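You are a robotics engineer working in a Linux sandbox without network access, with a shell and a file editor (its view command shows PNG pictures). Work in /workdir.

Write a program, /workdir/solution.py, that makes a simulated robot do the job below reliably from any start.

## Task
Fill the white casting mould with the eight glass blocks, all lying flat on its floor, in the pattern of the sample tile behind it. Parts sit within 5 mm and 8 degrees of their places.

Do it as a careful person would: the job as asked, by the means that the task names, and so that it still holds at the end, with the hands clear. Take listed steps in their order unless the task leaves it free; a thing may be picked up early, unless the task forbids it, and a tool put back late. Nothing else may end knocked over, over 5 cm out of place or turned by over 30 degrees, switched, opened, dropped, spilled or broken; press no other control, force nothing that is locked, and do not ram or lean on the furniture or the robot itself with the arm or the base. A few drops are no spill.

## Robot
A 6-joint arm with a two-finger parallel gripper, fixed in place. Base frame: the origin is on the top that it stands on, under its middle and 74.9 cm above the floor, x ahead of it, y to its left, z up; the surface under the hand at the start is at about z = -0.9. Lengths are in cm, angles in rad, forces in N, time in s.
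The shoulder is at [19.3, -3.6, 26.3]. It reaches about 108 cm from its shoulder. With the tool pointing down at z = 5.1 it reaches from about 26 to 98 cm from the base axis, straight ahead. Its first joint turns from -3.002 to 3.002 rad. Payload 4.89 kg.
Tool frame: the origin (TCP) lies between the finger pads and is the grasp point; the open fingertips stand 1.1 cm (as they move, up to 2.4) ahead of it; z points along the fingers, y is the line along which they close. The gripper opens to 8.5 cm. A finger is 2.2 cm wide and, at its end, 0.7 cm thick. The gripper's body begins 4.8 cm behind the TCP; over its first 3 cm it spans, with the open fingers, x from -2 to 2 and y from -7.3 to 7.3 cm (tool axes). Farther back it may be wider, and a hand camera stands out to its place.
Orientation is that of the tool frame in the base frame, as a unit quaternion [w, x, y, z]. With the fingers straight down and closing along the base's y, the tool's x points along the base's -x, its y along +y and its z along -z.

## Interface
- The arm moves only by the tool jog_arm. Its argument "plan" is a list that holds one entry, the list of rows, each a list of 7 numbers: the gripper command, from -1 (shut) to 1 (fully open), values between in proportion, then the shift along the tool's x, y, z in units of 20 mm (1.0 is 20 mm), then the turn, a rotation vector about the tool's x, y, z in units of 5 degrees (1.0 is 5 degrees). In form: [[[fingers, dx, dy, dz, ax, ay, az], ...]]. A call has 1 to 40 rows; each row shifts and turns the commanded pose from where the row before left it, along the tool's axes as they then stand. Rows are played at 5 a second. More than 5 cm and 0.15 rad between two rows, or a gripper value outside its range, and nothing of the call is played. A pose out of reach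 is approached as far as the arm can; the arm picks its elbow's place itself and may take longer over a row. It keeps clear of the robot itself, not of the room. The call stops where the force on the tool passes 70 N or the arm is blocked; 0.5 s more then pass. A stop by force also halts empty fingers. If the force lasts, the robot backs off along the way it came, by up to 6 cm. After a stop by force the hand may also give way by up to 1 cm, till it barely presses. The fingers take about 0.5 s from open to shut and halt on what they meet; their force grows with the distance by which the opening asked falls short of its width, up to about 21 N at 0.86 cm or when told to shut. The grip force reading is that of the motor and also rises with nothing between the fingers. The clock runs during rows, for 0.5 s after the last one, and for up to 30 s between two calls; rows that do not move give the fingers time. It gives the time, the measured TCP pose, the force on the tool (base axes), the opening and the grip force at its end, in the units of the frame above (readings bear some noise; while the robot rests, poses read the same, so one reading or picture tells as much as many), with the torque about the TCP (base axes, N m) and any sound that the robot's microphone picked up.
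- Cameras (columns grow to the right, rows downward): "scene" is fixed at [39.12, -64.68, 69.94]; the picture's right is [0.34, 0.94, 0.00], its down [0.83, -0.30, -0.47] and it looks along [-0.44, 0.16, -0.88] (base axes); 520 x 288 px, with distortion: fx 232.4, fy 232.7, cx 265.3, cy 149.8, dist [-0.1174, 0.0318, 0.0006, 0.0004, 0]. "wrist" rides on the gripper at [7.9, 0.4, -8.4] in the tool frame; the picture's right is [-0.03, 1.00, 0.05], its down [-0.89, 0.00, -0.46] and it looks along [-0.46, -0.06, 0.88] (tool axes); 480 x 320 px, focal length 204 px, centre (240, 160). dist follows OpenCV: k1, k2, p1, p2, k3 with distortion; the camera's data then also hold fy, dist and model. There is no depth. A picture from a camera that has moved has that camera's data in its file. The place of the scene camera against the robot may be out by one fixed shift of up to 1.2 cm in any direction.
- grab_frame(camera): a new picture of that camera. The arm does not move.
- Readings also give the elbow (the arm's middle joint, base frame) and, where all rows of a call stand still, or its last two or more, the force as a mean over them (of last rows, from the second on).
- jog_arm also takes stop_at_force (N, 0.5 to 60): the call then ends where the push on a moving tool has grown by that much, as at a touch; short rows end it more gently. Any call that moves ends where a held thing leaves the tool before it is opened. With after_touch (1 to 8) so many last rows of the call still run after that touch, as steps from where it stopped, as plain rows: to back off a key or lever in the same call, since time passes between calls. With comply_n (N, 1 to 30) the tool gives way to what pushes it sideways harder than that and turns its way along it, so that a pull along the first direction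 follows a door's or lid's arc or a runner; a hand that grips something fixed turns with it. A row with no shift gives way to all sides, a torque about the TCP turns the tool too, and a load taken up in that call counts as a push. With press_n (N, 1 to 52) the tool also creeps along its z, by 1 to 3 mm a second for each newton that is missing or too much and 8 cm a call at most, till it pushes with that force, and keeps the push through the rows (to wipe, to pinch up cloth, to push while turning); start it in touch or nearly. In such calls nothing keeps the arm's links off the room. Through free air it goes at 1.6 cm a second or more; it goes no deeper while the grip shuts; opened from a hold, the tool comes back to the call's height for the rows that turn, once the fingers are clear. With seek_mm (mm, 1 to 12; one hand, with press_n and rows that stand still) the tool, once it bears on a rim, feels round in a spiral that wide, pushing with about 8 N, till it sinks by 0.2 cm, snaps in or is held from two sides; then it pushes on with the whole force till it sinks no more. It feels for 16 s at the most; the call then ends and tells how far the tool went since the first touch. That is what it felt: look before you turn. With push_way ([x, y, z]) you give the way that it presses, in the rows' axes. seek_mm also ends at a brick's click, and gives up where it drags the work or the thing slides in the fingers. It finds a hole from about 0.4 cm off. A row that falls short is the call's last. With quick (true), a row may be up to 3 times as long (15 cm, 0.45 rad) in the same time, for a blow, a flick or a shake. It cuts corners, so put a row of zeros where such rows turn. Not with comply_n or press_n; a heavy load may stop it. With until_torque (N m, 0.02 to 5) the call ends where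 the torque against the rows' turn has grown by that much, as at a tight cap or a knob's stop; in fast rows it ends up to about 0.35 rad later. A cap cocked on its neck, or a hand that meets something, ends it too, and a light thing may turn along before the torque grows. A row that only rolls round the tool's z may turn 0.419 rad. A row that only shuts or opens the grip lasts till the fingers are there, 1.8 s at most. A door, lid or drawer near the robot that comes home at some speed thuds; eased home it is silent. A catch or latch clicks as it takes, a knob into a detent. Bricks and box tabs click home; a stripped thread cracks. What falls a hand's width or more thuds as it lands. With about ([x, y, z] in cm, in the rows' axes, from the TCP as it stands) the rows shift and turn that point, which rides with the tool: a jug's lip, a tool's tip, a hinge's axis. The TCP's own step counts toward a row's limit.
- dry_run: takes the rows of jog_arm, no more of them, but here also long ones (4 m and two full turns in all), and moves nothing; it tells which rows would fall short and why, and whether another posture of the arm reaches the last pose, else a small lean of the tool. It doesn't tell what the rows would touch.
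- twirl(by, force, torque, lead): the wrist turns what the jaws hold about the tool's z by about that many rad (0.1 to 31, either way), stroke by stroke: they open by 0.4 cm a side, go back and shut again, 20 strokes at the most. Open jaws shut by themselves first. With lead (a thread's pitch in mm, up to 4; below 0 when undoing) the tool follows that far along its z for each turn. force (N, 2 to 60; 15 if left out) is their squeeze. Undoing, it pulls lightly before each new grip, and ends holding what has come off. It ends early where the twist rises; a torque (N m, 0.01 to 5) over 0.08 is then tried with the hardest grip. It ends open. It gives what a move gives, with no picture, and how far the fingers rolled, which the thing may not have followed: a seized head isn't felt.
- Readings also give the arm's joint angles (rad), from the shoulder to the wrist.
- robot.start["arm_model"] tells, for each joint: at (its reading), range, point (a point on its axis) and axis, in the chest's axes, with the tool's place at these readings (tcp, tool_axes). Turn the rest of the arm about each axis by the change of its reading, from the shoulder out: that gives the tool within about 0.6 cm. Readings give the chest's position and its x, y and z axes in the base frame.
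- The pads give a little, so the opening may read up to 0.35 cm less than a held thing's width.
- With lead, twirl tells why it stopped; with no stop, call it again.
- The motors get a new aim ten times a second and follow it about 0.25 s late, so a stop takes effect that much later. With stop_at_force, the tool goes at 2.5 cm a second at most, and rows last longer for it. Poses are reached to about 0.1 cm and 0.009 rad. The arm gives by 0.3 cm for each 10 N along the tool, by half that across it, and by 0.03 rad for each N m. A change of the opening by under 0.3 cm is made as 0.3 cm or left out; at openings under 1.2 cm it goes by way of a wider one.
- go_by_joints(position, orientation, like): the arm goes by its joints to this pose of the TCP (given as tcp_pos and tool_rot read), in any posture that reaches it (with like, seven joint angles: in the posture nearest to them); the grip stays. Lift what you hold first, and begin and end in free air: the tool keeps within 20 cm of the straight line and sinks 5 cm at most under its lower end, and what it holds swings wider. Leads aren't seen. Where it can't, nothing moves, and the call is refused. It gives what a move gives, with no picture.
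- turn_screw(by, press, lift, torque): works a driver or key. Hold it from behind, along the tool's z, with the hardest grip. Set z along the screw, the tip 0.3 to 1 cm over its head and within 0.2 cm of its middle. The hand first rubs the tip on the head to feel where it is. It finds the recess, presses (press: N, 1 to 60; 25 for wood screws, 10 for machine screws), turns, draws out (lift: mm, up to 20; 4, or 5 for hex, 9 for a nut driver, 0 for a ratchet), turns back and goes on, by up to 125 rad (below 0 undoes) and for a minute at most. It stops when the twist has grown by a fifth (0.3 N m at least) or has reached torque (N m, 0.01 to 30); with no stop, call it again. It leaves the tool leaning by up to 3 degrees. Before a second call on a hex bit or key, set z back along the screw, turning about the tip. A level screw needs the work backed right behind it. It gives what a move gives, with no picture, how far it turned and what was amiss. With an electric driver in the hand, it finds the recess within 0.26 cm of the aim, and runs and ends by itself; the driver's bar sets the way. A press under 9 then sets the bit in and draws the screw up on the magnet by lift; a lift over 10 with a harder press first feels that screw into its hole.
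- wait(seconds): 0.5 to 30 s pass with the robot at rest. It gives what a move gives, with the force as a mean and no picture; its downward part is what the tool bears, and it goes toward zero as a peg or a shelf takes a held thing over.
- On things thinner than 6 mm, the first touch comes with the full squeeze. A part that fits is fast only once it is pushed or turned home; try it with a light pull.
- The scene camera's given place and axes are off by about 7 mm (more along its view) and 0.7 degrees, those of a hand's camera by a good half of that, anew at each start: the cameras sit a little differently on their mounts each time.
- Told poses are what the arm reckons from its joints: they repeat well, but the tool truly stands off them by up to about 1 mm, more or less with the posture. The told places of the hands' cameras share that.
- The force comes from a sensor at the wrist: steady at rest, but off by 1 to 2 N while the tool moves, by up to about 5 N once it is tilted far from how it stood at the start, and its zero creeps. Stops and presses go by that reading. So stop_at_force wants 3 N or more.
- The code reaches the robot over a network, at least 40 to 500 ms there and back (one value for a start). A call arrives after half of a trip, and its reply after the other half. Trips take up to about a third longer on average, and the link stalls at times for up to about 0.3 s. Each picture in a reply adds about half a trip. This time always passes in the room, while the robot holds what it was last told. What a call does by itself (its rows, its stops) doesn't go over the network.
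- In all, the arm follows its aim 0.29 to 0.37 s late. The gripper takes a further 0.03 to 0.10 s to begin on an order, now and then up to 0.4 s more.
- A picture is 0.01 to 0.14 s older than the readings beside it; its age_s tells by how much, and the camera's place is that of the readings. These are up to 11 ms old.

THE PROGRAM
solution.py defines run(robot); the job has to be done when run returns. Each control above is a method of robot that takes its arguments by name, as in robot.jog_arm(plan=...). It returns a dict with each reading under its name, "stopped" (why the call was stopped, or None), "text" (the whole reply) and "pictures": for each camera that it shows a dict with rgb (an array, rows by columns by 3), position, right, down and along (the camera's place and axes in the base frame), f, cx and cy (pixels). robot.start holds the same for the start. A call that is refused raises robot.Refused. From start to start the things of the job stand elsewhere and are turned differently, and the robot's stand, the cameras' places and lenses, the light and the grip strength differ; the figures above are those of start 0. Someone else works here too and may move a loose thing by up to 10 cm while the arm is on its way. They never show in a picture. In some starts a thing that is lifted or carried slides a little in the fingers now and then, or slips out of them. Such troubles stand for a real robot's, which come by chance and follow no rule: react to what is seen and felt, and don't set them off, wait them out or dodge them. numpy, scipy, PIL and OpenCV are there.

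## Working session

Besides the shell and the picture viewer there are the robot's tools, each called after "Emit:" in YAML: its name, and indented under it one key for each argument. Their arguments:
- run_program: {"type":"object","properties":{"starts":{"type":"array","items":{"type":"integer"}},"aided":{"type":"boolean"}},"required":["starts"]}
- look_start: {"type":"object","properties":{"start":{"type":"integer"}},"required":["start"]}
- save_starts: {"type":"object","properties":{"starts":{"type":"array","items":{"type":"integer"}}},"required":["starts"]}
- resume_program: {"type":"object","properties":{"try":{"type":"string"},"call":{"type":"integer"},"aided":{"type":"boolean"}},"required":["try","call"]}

Start 0 reads:
clock: 0.0
tcp_pos: [5.48, -52.93, 31.87]
tool_rot: [0.0, 0.0, 1.0, -0.001]
ft_force: [0.0, 0.0, 0.0]
moment: [0.0, 0.0, 0.0]
grip_width: 8.52
finger_force: 0.0
joint angles: [-1.838, 0.094, 0.0, 1.801, 1.899, 1.571, -1.838]
elbow: [5.61, -4.08, 68.61]
chest position: [-0.01, 0.01, 26.3]
chest axes: [[1.0, 0.0004, 0.0], [-0.0004, 1.0, 0.0], [0.0, 0.0, 1.0]]
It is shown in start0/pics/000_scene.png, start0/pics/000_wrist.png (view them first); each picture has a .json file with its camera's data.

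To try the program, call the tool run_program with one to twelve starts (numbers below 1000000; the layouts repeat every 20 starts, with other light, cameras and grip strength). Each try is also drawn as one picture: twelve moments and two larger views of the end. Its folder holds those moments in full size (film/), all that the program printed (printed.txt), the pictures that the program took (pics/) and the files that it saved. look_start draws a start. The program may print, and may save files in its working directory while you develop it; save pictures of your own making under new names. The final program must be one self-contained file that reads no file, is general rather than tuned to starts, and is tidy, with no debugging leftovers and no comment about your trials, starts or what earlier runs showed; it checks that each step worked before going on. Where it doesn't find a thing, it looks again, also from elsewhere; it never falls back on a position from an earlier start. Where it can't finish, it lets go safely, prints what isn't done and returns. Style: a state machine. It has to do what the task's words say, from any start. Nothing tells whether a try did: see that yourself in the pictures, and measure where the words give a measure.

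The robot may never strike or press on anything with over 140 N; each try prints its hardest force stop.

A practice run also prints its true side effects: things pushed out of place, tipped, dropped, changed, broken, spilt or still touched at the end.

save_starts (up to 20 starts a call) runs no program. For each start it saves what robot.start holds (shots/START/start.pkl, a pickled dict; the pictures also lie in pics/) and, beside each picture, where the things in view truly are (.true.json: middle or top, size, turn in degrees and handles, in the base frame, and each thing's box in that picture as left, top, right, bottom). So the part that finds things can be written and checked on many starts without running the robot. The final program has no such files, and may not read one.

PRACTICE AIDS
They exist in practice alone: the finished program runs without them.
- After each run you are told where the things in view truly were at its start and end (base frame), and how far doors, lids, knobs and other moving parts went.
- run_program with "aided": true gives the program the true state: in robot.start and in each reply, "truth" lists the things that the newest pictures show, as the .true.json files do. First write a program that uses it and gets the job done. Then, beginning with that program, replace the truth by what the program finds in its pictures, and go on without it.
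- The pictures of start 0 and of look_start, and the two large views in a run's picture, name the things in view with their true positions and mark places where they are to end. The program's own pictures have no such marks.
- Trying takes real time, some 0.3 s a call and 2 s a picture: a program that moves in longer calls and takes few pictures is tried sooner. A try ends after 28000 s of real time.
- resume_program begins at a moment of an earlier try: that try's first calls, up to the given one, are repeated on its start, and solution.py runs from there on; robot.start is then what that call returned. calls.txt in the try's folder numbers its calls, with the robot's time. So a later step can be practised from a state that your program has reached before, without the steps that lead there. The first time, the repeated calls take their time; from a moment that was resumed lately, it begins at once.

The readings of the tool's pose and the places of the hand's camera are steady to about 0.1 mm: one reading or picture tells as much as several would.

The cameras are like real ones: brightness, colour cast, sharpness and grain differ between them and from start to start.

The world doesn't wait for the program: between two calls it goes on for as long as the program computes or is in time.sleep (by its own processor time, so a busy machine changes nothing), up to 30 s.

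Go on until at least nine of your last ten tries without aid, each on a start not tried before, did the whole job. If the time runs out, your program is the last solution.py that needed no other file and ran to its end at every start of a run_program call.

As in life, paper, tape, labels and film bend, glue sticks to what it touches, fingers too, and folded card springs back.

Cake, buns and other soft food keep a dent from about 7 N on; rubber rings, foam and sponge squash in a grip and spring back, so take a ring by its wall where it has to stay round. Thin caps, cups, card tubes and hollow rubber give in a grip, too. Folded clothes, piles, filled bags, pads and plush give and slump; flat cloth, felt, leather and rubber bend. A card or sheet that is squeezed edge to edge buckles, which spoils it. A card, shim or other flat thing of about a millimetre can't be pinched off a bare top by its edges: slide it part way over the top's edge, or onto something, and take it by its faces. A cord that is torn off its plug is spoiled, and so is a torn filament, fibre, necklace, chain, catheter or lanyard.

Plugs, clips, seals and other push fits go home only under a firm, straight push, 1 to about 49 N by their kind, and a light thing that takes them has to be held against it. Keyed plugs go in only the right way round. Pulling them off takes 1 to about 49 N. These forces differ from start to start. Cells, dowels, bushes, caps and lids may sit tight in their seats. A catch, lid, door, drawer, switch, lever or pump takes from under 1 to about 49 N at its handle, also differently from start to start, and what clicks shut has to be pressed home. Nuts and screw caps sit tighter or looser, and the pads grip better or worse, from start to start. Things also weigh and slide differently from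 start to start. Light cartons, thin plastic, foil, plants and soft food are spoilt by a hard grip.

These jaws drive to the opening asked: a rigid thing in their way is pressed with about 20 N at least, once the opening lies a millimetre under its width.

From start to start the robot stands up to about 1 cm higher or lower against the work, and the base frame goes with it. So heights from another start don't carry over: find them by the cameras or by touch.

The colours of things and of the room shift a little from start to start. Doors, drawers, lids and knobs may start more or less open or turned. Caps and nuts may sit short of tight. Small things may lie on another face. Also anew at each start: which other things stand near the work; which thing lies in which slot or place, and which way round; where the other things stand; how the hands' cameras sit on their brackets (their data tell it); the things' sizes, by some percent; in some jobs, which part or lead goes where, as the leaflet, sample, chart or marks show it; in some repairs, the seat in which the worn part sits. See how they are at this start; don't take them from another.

```bash
cd /workdir; ls -laR . | head -50; cat start0/pics/*.json; nproc; free -g; python3 -c "import cv2, scipy, numpy; print(cv2.__version__, scipy.__version__, numpy.__version__)"
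```

```text
.:
total 16
drwxr-xr-x  4 agent agent 4096 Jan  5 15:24 .
drwxr-xr-x 22 root  root  4096 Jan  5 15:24 ..
drwxr-xr-x  2 agent agent 4096 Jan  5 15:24 pics
drwxr-xr-x  3 agent agent 4096 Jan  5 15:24 start0

./pics:
total 8
drwxr-xr-x 2 agent agent 4096 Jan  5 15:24 .
drwxr-xr-x 4 agent agent 4096 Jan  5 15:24 ..

./start0:
total 12
drwxr-xr-x 3 agent agent 4096 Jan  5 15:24 .
drwxr-xr-x 4 agent agent 4096 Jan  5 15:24 ..
drwxr-xr-x 2 agent agent 4096 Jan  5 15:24 pics

./start0/pics:
total 440
drwxr-xr-x 2 agent agent   4096 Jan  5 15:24 .
drwxr-xr-x 3 agent agent   4096 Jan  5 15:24 ..
-rw-r--r-- 1 agent agent    270 Jan  1  1970 000_scene.json
-rw-r--r-- 1 agent agent 227886 Jan  1  1970 000_scene.png
-rw-r--r-- 1 agent agent    197 Jan  1  1970 000_wrist.json
-rw-r--r-- 1 agent agent 203372 Jan  1  1970 000_wrist.png
{"position": [39.12, -64.68, 69.94], "right": [0.3444, 0.9388, 0.0], "down": [0.83, -0.3045, -0.4673], "along": [-0.4387, 0.161, -0.8841], "f": 232.4, "cx": 265.3, "cy": 149.8, "fy": 232.7, "dist": [-0.1174, 0.0318, 0.0006, 0.0004, 0], "model": "radial", "age_s": 0.128}{"position": [-2.43, -52.48, 40.27], "right": [0.0301, 0.9983, -0.0506], "down": [0.8849, -0.003, 0.4658], "along": [0.4648, -0.0588, -0.8835], "f": 204.3, "cx": 240.0, "cy": 160.0, "age_s": 0.131}2
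               total        used        free      shared  buff/cache   available
Mem:               3           0           3           0           0           3
Swap:              0           0           0
4.12.0 1.16.1 2.3.5
```

View /workdir/start0/pics/000_scene.png

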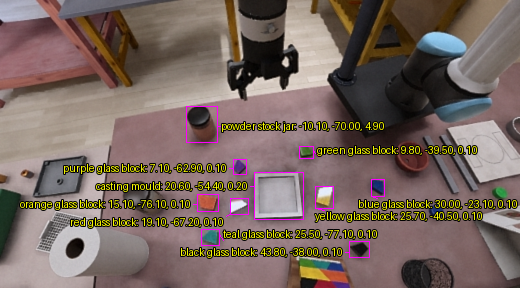

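View /workdir/start0/pics/000_wrist.png

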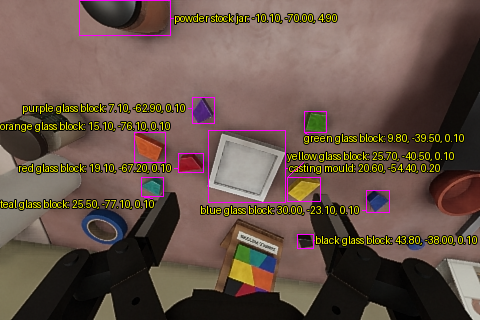

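Emit:
save_starts:
  starts: [0,1,2,3,4,5,6,7,8,9]

```text
shots/0: start.pkl, pics/000_scene.true.json, pics/000_wrist.true.json
shots/1: start.pkl, pics/000_scene.true.json, pics/000_wrist.true.json
shots/2: start.pkl, pics/000_scene.true.json, pics/000_wrist.true.json
shots/3: start.pkl, pics/000_scene.true.json, pics/000_wrist.true.json
shots/4: start.pkl, pics/000_scene.true.json, pics/000_wrist.true.json
shots/5: start.pkl, pics/000_scene.true.json, pics/000_wrist.true.json
shots/6: start.pkl, pics/000_scene.true.json, pics/000_wrist.true.json
shots/7: start.pkl, pics/000_scene.true.json, pics/000_wrist.true.json
shots/8: start.pkl, pics/000_scene.true.json, pics/000_wrist.true.json
shots/9: start.pkl, pics/000_scene.true.json, pics/000_wrist.true.json
```

Emit:
look_start:
  start: 0

```text
clock: 0.0
tcp_pos: [5.48, -52.93, 31.87]
tool_rot: [0.0, 0.0, 1.0, -0.001]
ft_force: [0.0, 0.0, 0.0]
moment: [0.0, 0.0, 0.0]
grip_width: 8.52
finger_force: 0.0
joint angles: [-1.838, 0.094, 0.0, 1.801, 1.899, 1.571, -1.838]
elbow: [5.61, -4.08, 68.61]
chest position: [-0.01, 0.01, 26.3]
chest axes: [[1.0, 0.0004, 0.0], [-0.0004, 1.0, 0.0], [0.0, 0.0, 1.0]]
pictures: runs/002_start0/pics/000_scene.png, runs/002_start0/pics/000_wrist.png
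```

```bash
cd /workdir; ls -R shots/0 runs; cat shots/0/pics/000_wrist.true.json; echo; cat shots/0/pics/000_scene.true.json; python3 -c "
import pickle
d=pickle.load(open('shots/0/start.pkl','rb'))
for k,v in d.items():
    if k!='pictures': print(k,repr(v))
for c,p in d['pictures'].items():
    print(c,{k:(v if k!='rgb' else (v.shape,v.dtype)) for k,v in p.items()})
"
```

```text
runs:
002_start0

runs/002_start0:
pics

runs/002_start0/pics:
000_scene.json
000_scene.png
000_wrist.json
000_wrist.png

shots/0:
pics
start.pkl

shots/0/pics:
000_scene.json
000_scene.png
000_scene.true.json
000_wrist.json
000_wrist.png
000_wrist.true.json
{"time_s": 0.0, "things": [{"name": "casting mould", "centre": [20.6, -54.4, 0.2], "size": [14.1, 14.1, 2.2], "yaw": -108.0, "tilt": 0, "foot_top_z": [-0.9, 1.3], "box": [208, 130, 285, 202]}, {"name": "blue glass block", "centre": [30.0, -23.1, 0.1], "size": [4.3, 3.4, 2.0], "yaw": -31.0, "tilt": 0, "foot_top_z": [-0.9, 1.1], "box": [366, 190, 389, 212]}, {"name": "teal glass block", "centre": [25.5, -77.1, 0.1], "size": [5.1, 3.4, 2.0], "yaw": 52.0, "tilt": 0, "foot_top_z": [-0.9, 1.1], "box": [141, 177, 163, 196]}, {"name": "green glass block", "centre": [9.8, -39.5, 0.1], "size": [4.2, 3.4, 2.0], "yaw": -99.0, "tilt": 0, "foot_top_z": [-0.9, 1.1], "box": [304, 111, 326, 132]}, {"name": "orange glass block", "centre": [15.1, -76.1, 0.1], "size": [6.4, 4.0, 2.0], "yaw": -120.0, "tilt": 0, "foot_top_z": [-0.9, 1.1], "box": [134, 132, 165, 162]}, {"name": "yellow glass block", "centre": [25.7, -40.5, 0.1], "size": [6.7, 4.0, 2.0], "yaw": -39.0, "tilt": 0, "foot_top_z": [-0.9, 1.1], "box": [287, 177, 320, 201]}, {"name": "purple glass block", "centre": [7.1, -62.9, 0.1], "size": [4.0, 3.4, 2.0], "yaw": -153.0, "tilt": 0, "foot_top_z": [-0.9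, 1.1], "box": [192, 97, 214, 123]}, {"name": "red glass block", "centre": [19.1, -67.2, 0.1], "size": [5.8, 3.4, 2.0], "yaw": -82.0, "tilt": 0, "foot_top_z": [-0.9, 1.1], "box": [178, 153, 203, 172]}, {"name": "black glass block", "centre": [43.8, -38.0, 0.1], "size": [4.0, 3.4, 2.0], "yaw": 18.0, "tilt": 0, "foot_top_z": [-0.9, 1.1], "box": [297, 234, 313, 248]}, {"name": "powder stock jar", "centre": [-10.1, -70.0, 4.9], "size": [7.7, 7.7, 11.6], "yaw": -75.0, "tilt": 0, "foot_top_z": [-0.9, 10.7], "box": [79, 0, 170, 35]}]}
{"time_s": 0.0, "things": [{"name": "casting mould", "centre": [20.6, -54.4, 0.2], "size": [14.1, 14.1, 2.2], "yaw": -108.0, "tilt": 0, "foot_top_z": [-0.9, 1.3], "box": [254, 172, 303, 219]}, {"name": "blue glass block", "centre": [30.0, -23.1, 0.1], "size": [4.3, 3.4, 2.0], "yaw": -31.0, "tilt": 0, "foot_top_z": [-0.9, 1.1], "box": [371, 179, 384, 196]}, {"name": "teal glass block", "centre": [25.5, -77.1, 0.1], "size": [5.1, 3.4, 2.0], "yaw": 52.0, "tilt": 0, "foot_top_z": [-0.9, 1.1], "box": [201, 229, 219, 245]}, {"name": "green glass block", "centre": [9.8, -39.5, 0.1], "size": [4.2, 3.4, 2.0], "yaw": -99.0, "tilt": 0, "foot_top_z": [-0.9, 1.1], "box": [299, 146, 313, 158]}, {"name": "orange glass block", "centre": [15.1, -76.1, 0.1], "size": [6.4, 4.0, 2.0], "yaw": -120.0, "tilt": 0, "foot_top_z": [-0.9, 1.1], "box": [197, 194, 218, 211]}, {"name": "yellow glass block", "centre": [25.7, -40.5, 0.1], "size": [6.7, 4.0, 2.0], "yaw": -39.0, "tilt": 0, "foot_top_z": [-0.9, 1.1], "box": [315, 186, 333, 208]}, {"name": "purple glass block", "centre": [7.1, -62.9, 0.1], "size": [4.0, 3.4, 2.0], "yaw": -153.0, "tilt": 0, "foot_top_z": [-0.9, 1.1], "box": [233, 159, 246, 174]}, {"name": "red glass block", "centre": [19.1, -67.2, 0.1], "size": [5.8,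 3.4, 2.0], "yaw": -82.0, "tilt": 0, "foot_top_z": [-0.9, 1.1], "box": [230, 198, 248, 214]}, {"name": "black glass block", "centre": [43.8, -38.0, 0.1], "size": [4.0, 3.4, 2.0], "yaw": 18.0, "tilt": 0, "foot_top_z": [-0.9, 1.1], "box": [349, 241, 369, 257]}, {"name": "powder stock jar", "centre": [-10.1, -70.0, 4.9], "size": [7.7, 7.7, 11.6], "yaw": -75.0, "tilt": 0, "foot_top_z": [-0.9, 10.7], "box": [186, 106, 217, 142]}]}stopped None
text 'clock: 0.0\ntcp_pos: [5.48, -52.93, 31.87]\ntool_rot: [0.0, 0.0, 1.0, -0.001]\nft_force: [0.0, 0.0, 0.0]\nmoment: [0.0, 0.0, 0.0]\ngrip_width: 8.52\nfinger_force: 0.0\njoint angles: [-1.838, 0.094, 0.0, 1.801, 1.899, 1.571, -1.838]\nelbow: [5.61, -4.08, 68.61]\nchest position: [-0.01, 0.01, 26.3]\nchest axes: [[1.0, 0.0004, 0.0], [-0.0004, 1.0, 0.0], [0.0, 0.0, 1.0]]'
clock 0.0
tcp_pos [5.48, -52.93, 31.87]
tool_rot [0.0, 0.0, 1.0, -0.001]
ft_force [0.0, 0.0, 0.0]
moment [0.0, 0.0, 0.0]
grip_width 8.52
finger_force 0.0
joint angles [-1.838, 0.094, 0.0, 1.801, 1.899, 1.571, -1.838]
elbow [5.61, -4.08, 68.61]
chest position [-0.01, 0.01, 26.3]
chest axes [[1.0, 0.0004, 0.0], [-0.0004, 1.0, 0.0], [0.0, 0.0, 1.0]]
arm_model {'at': [-1.83713, 0.09512, 0.0, 1.8017, 1.89839, 1.5708, -1.83748], 'range': [[-2.96706, 2.96706], [-1.65806, 1.95477], [0.0, 0.0], [0.03491, 2.86234], [-1.15192, 4.76475], [-2.96706, 2.96706], [-3.05433, 3.05433]], 'point': [[6.0, 0.0, 0.0], [19.31, -3.63, 0.0], [19.31, -3.63, 0.0], [5.61, -4.08, 42.31], [-4.16, -39.9, 29.76], [8.09, -43.25, 29.76], [5.45, -52.91, 19.77]], 'axis': [[0.0, 0.0, 1.0], [0.9647, -0.2632, 0.0], [0.0, 0.0, 0.0], [0.9647, -0.2632, 0.0], [-0.9647, 0.2632, 0.0], [0.2632, 0.9647, -0.0016], [-0.0004, -0.0015, -1.0]], 'slides': [False, False, False, False, False, False, False], 'tcp': [5.45, -52.93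, 5.57], 'tool_axes': [[-1.0, -0.0003, 0.0004], [-0.0003, 1.0, -0.0015], [-0.0004, -0.0015, -1.0]]}
scene {'position': array([ 39.12, -64.68,  69.94]), 'right': array([0.3444, 0.9388, 0.    ]), 'down': array([ 0.83  , -0.3045, -0.4673]), 'along': array([-0.4387,  0.161 , -0.8841]), 'f': 232.4, 'cx': 265.3, 'cy': 149.8, 'fy': 232.7, 'dist': array([-0.1174,  0.0318,  0.0006,  0.0004,  0.    ]), 'model': 'radial', 'age_s': 0.128, 'rgb': ((288, 520, 3), dtype('uint8'))}
wrist {'position': array([ -2.43, -52.48,  40.27]), 'right': array([ 0.0301,  0.9983, -0.0506]), 'down': array([ 0.8849, -0.003 ,  0.4658]), 'along': array([ 0.4648, -0.0588, -0.8835]), 'f': 204.3, 'cx': 240.0, 'cy': 160.0, 'age_s': 0.131, 'rgb': ((320, 480, 3), dtype('uint8'))}
```

```bash
cd /workdir; mkdir -p v; python3 -c "
import pickle,cv2,numpy as np
d=pickle.load(open('shots/0/start.pkl','rb'))
for c in ('wrist','scene'):
    cv2.imwrite(f'v/s0_{c}.png',cv2.resize(d['pictures'][c]['rgb'][:,:,::-1],None,fx=3.5,fy=3.5,interpolation=cv2.INTER_CUBIC))
for c in ('wrist','scene'):
    ims=[pickle.load(open(f'shots/{i}/start.pkl','rb'))['pictures'][c]['rgb'][:,:,::-1] for i in range(1,10)]
    print([i.shape for i in ims])
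    cv2.imwrite(f'v/all_{c}.png',np.vstack([np.hstack(ims[i*3:i*3+3]) for i in range(3)]))
"
```

```text
[(320, 480, 3), (320, 480, 3), (320, 480, 3), (320, 480, 3), (320, 480, 3), (320, 480, 3), (320, 480, 3), (320, 480, 3), (320, 480, 3)]
[(288, 520, 3), (288, 520, 3), (288, 520, 3), (288, 520, 3), (288, 520, 3), (288, 520, 3), (288, 520, 3), (288, 520, 3), (288, 520, 3)]
```

View /workdir/v/s0_wrist.png

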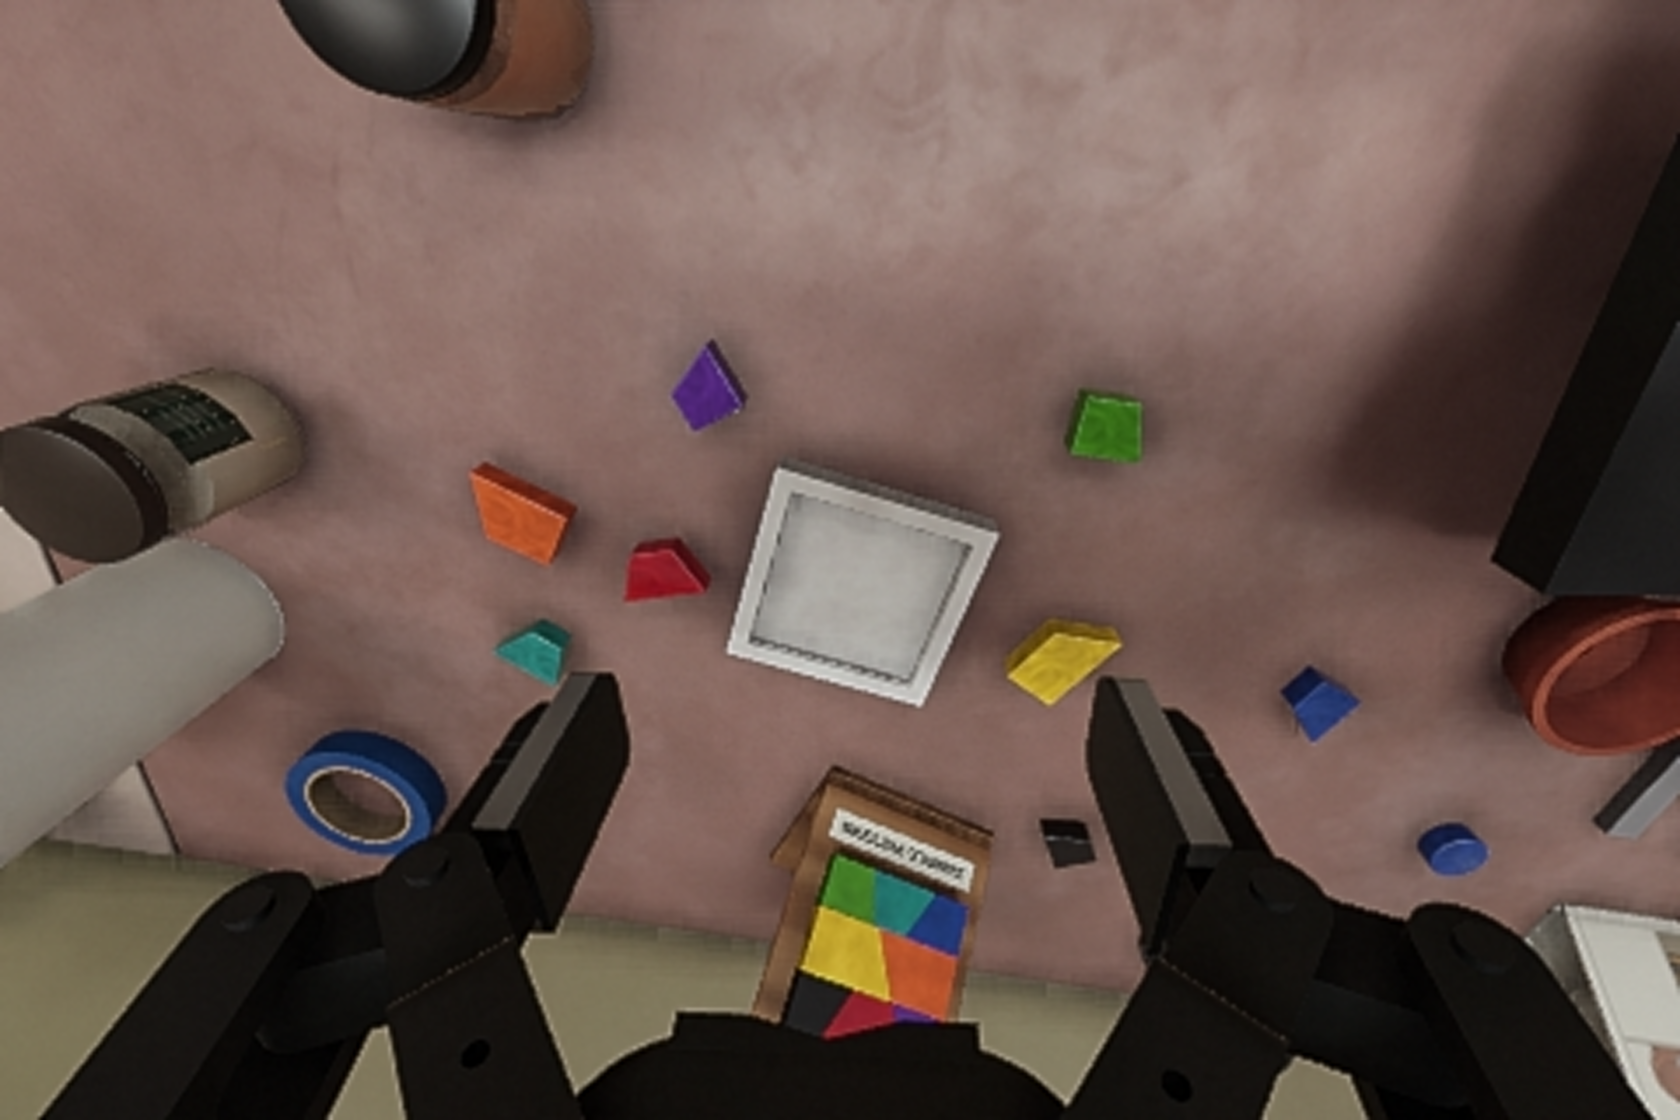

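View /workdir/v/s0_scene.png

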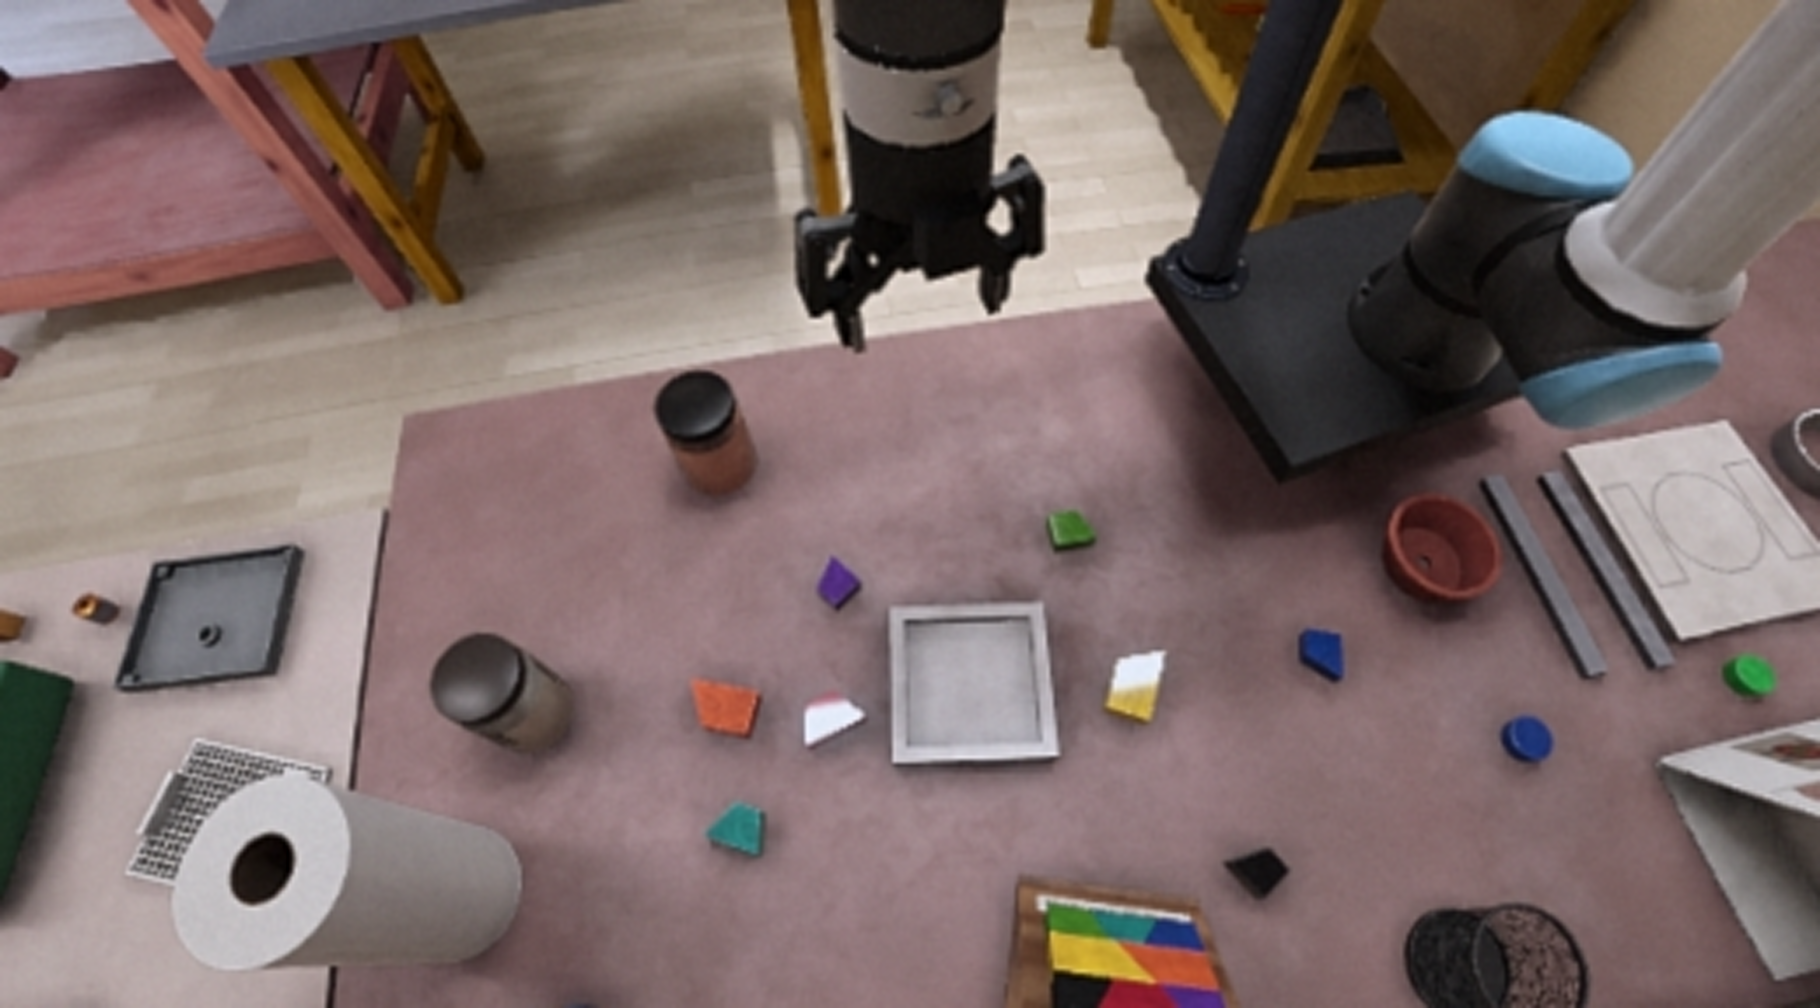

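View /workdir/v/all_wrist.png

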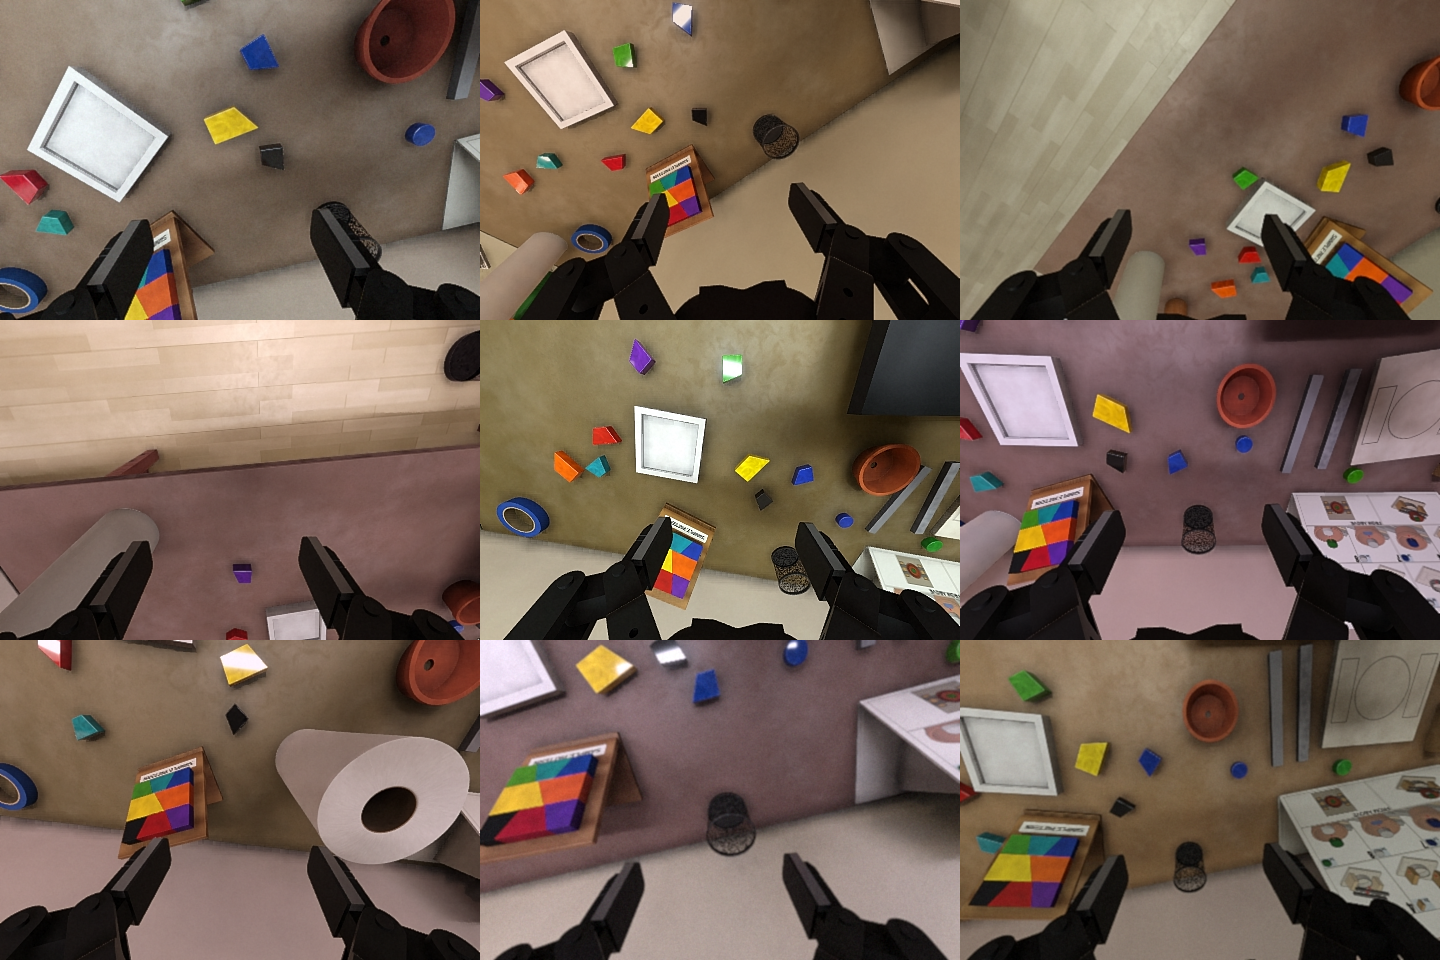

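View /workdir/v/all_scene.png

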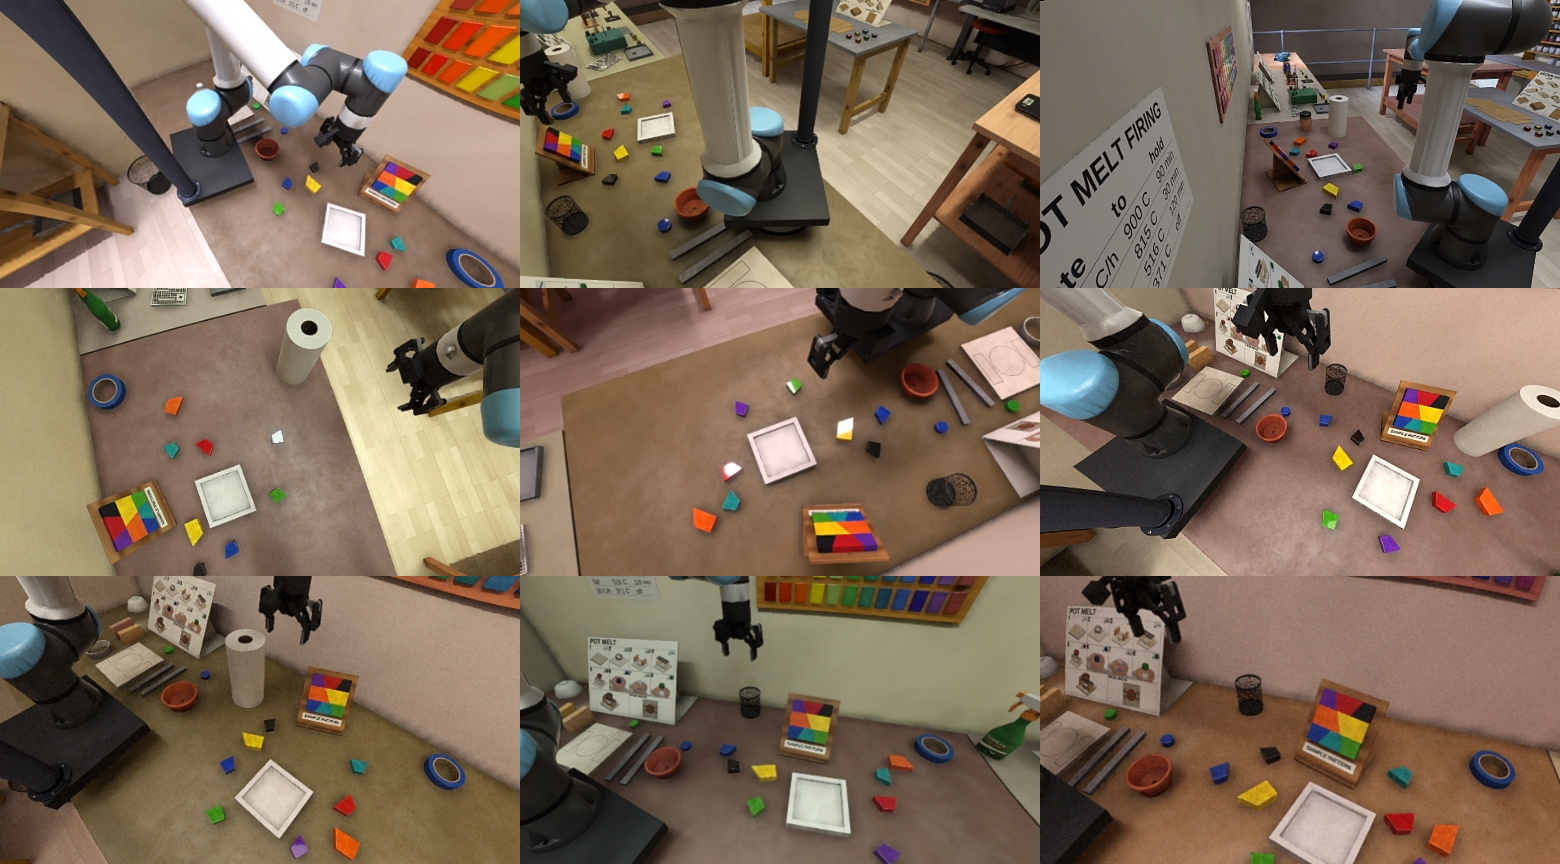

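Emit:
save_starts:
  starts: [10,11,12,13,14,15,16,17,18,19]

```text
shots/10: start.pkl, pics/000_scene.true.json, pics/000_wrist.true.json
shots/11: start.pkl, pics/000_scene.true.json, pics/000_wrist.true.json
shots/12: start.pkl, pics/000_scene.true.json, pics/000_wrist.true.json
shots/13: start.pkl, pics/000_scene.true.json, pics/000_wrist.true.json
shots/14: start.pkl, pics/000_scene.true.json, pics/000_wrist.true.json
shots/15: start.pkl, pics/000_scene.true.json, pics/000_wrist.true.json
shots/16: start.pkl, pics/000_scene.true.json, pics/000_wrist.true.json
shots/17: start.pkl, pics/000_scene.true.json, pics/000_wrist.true.json
shots/18: start.pkl, pics/000_scene.true.json, pics/000_wrist.true.json
shots/19: start.pkl, pics/000_scene.true.json, pics/000_wrist.true.json
```

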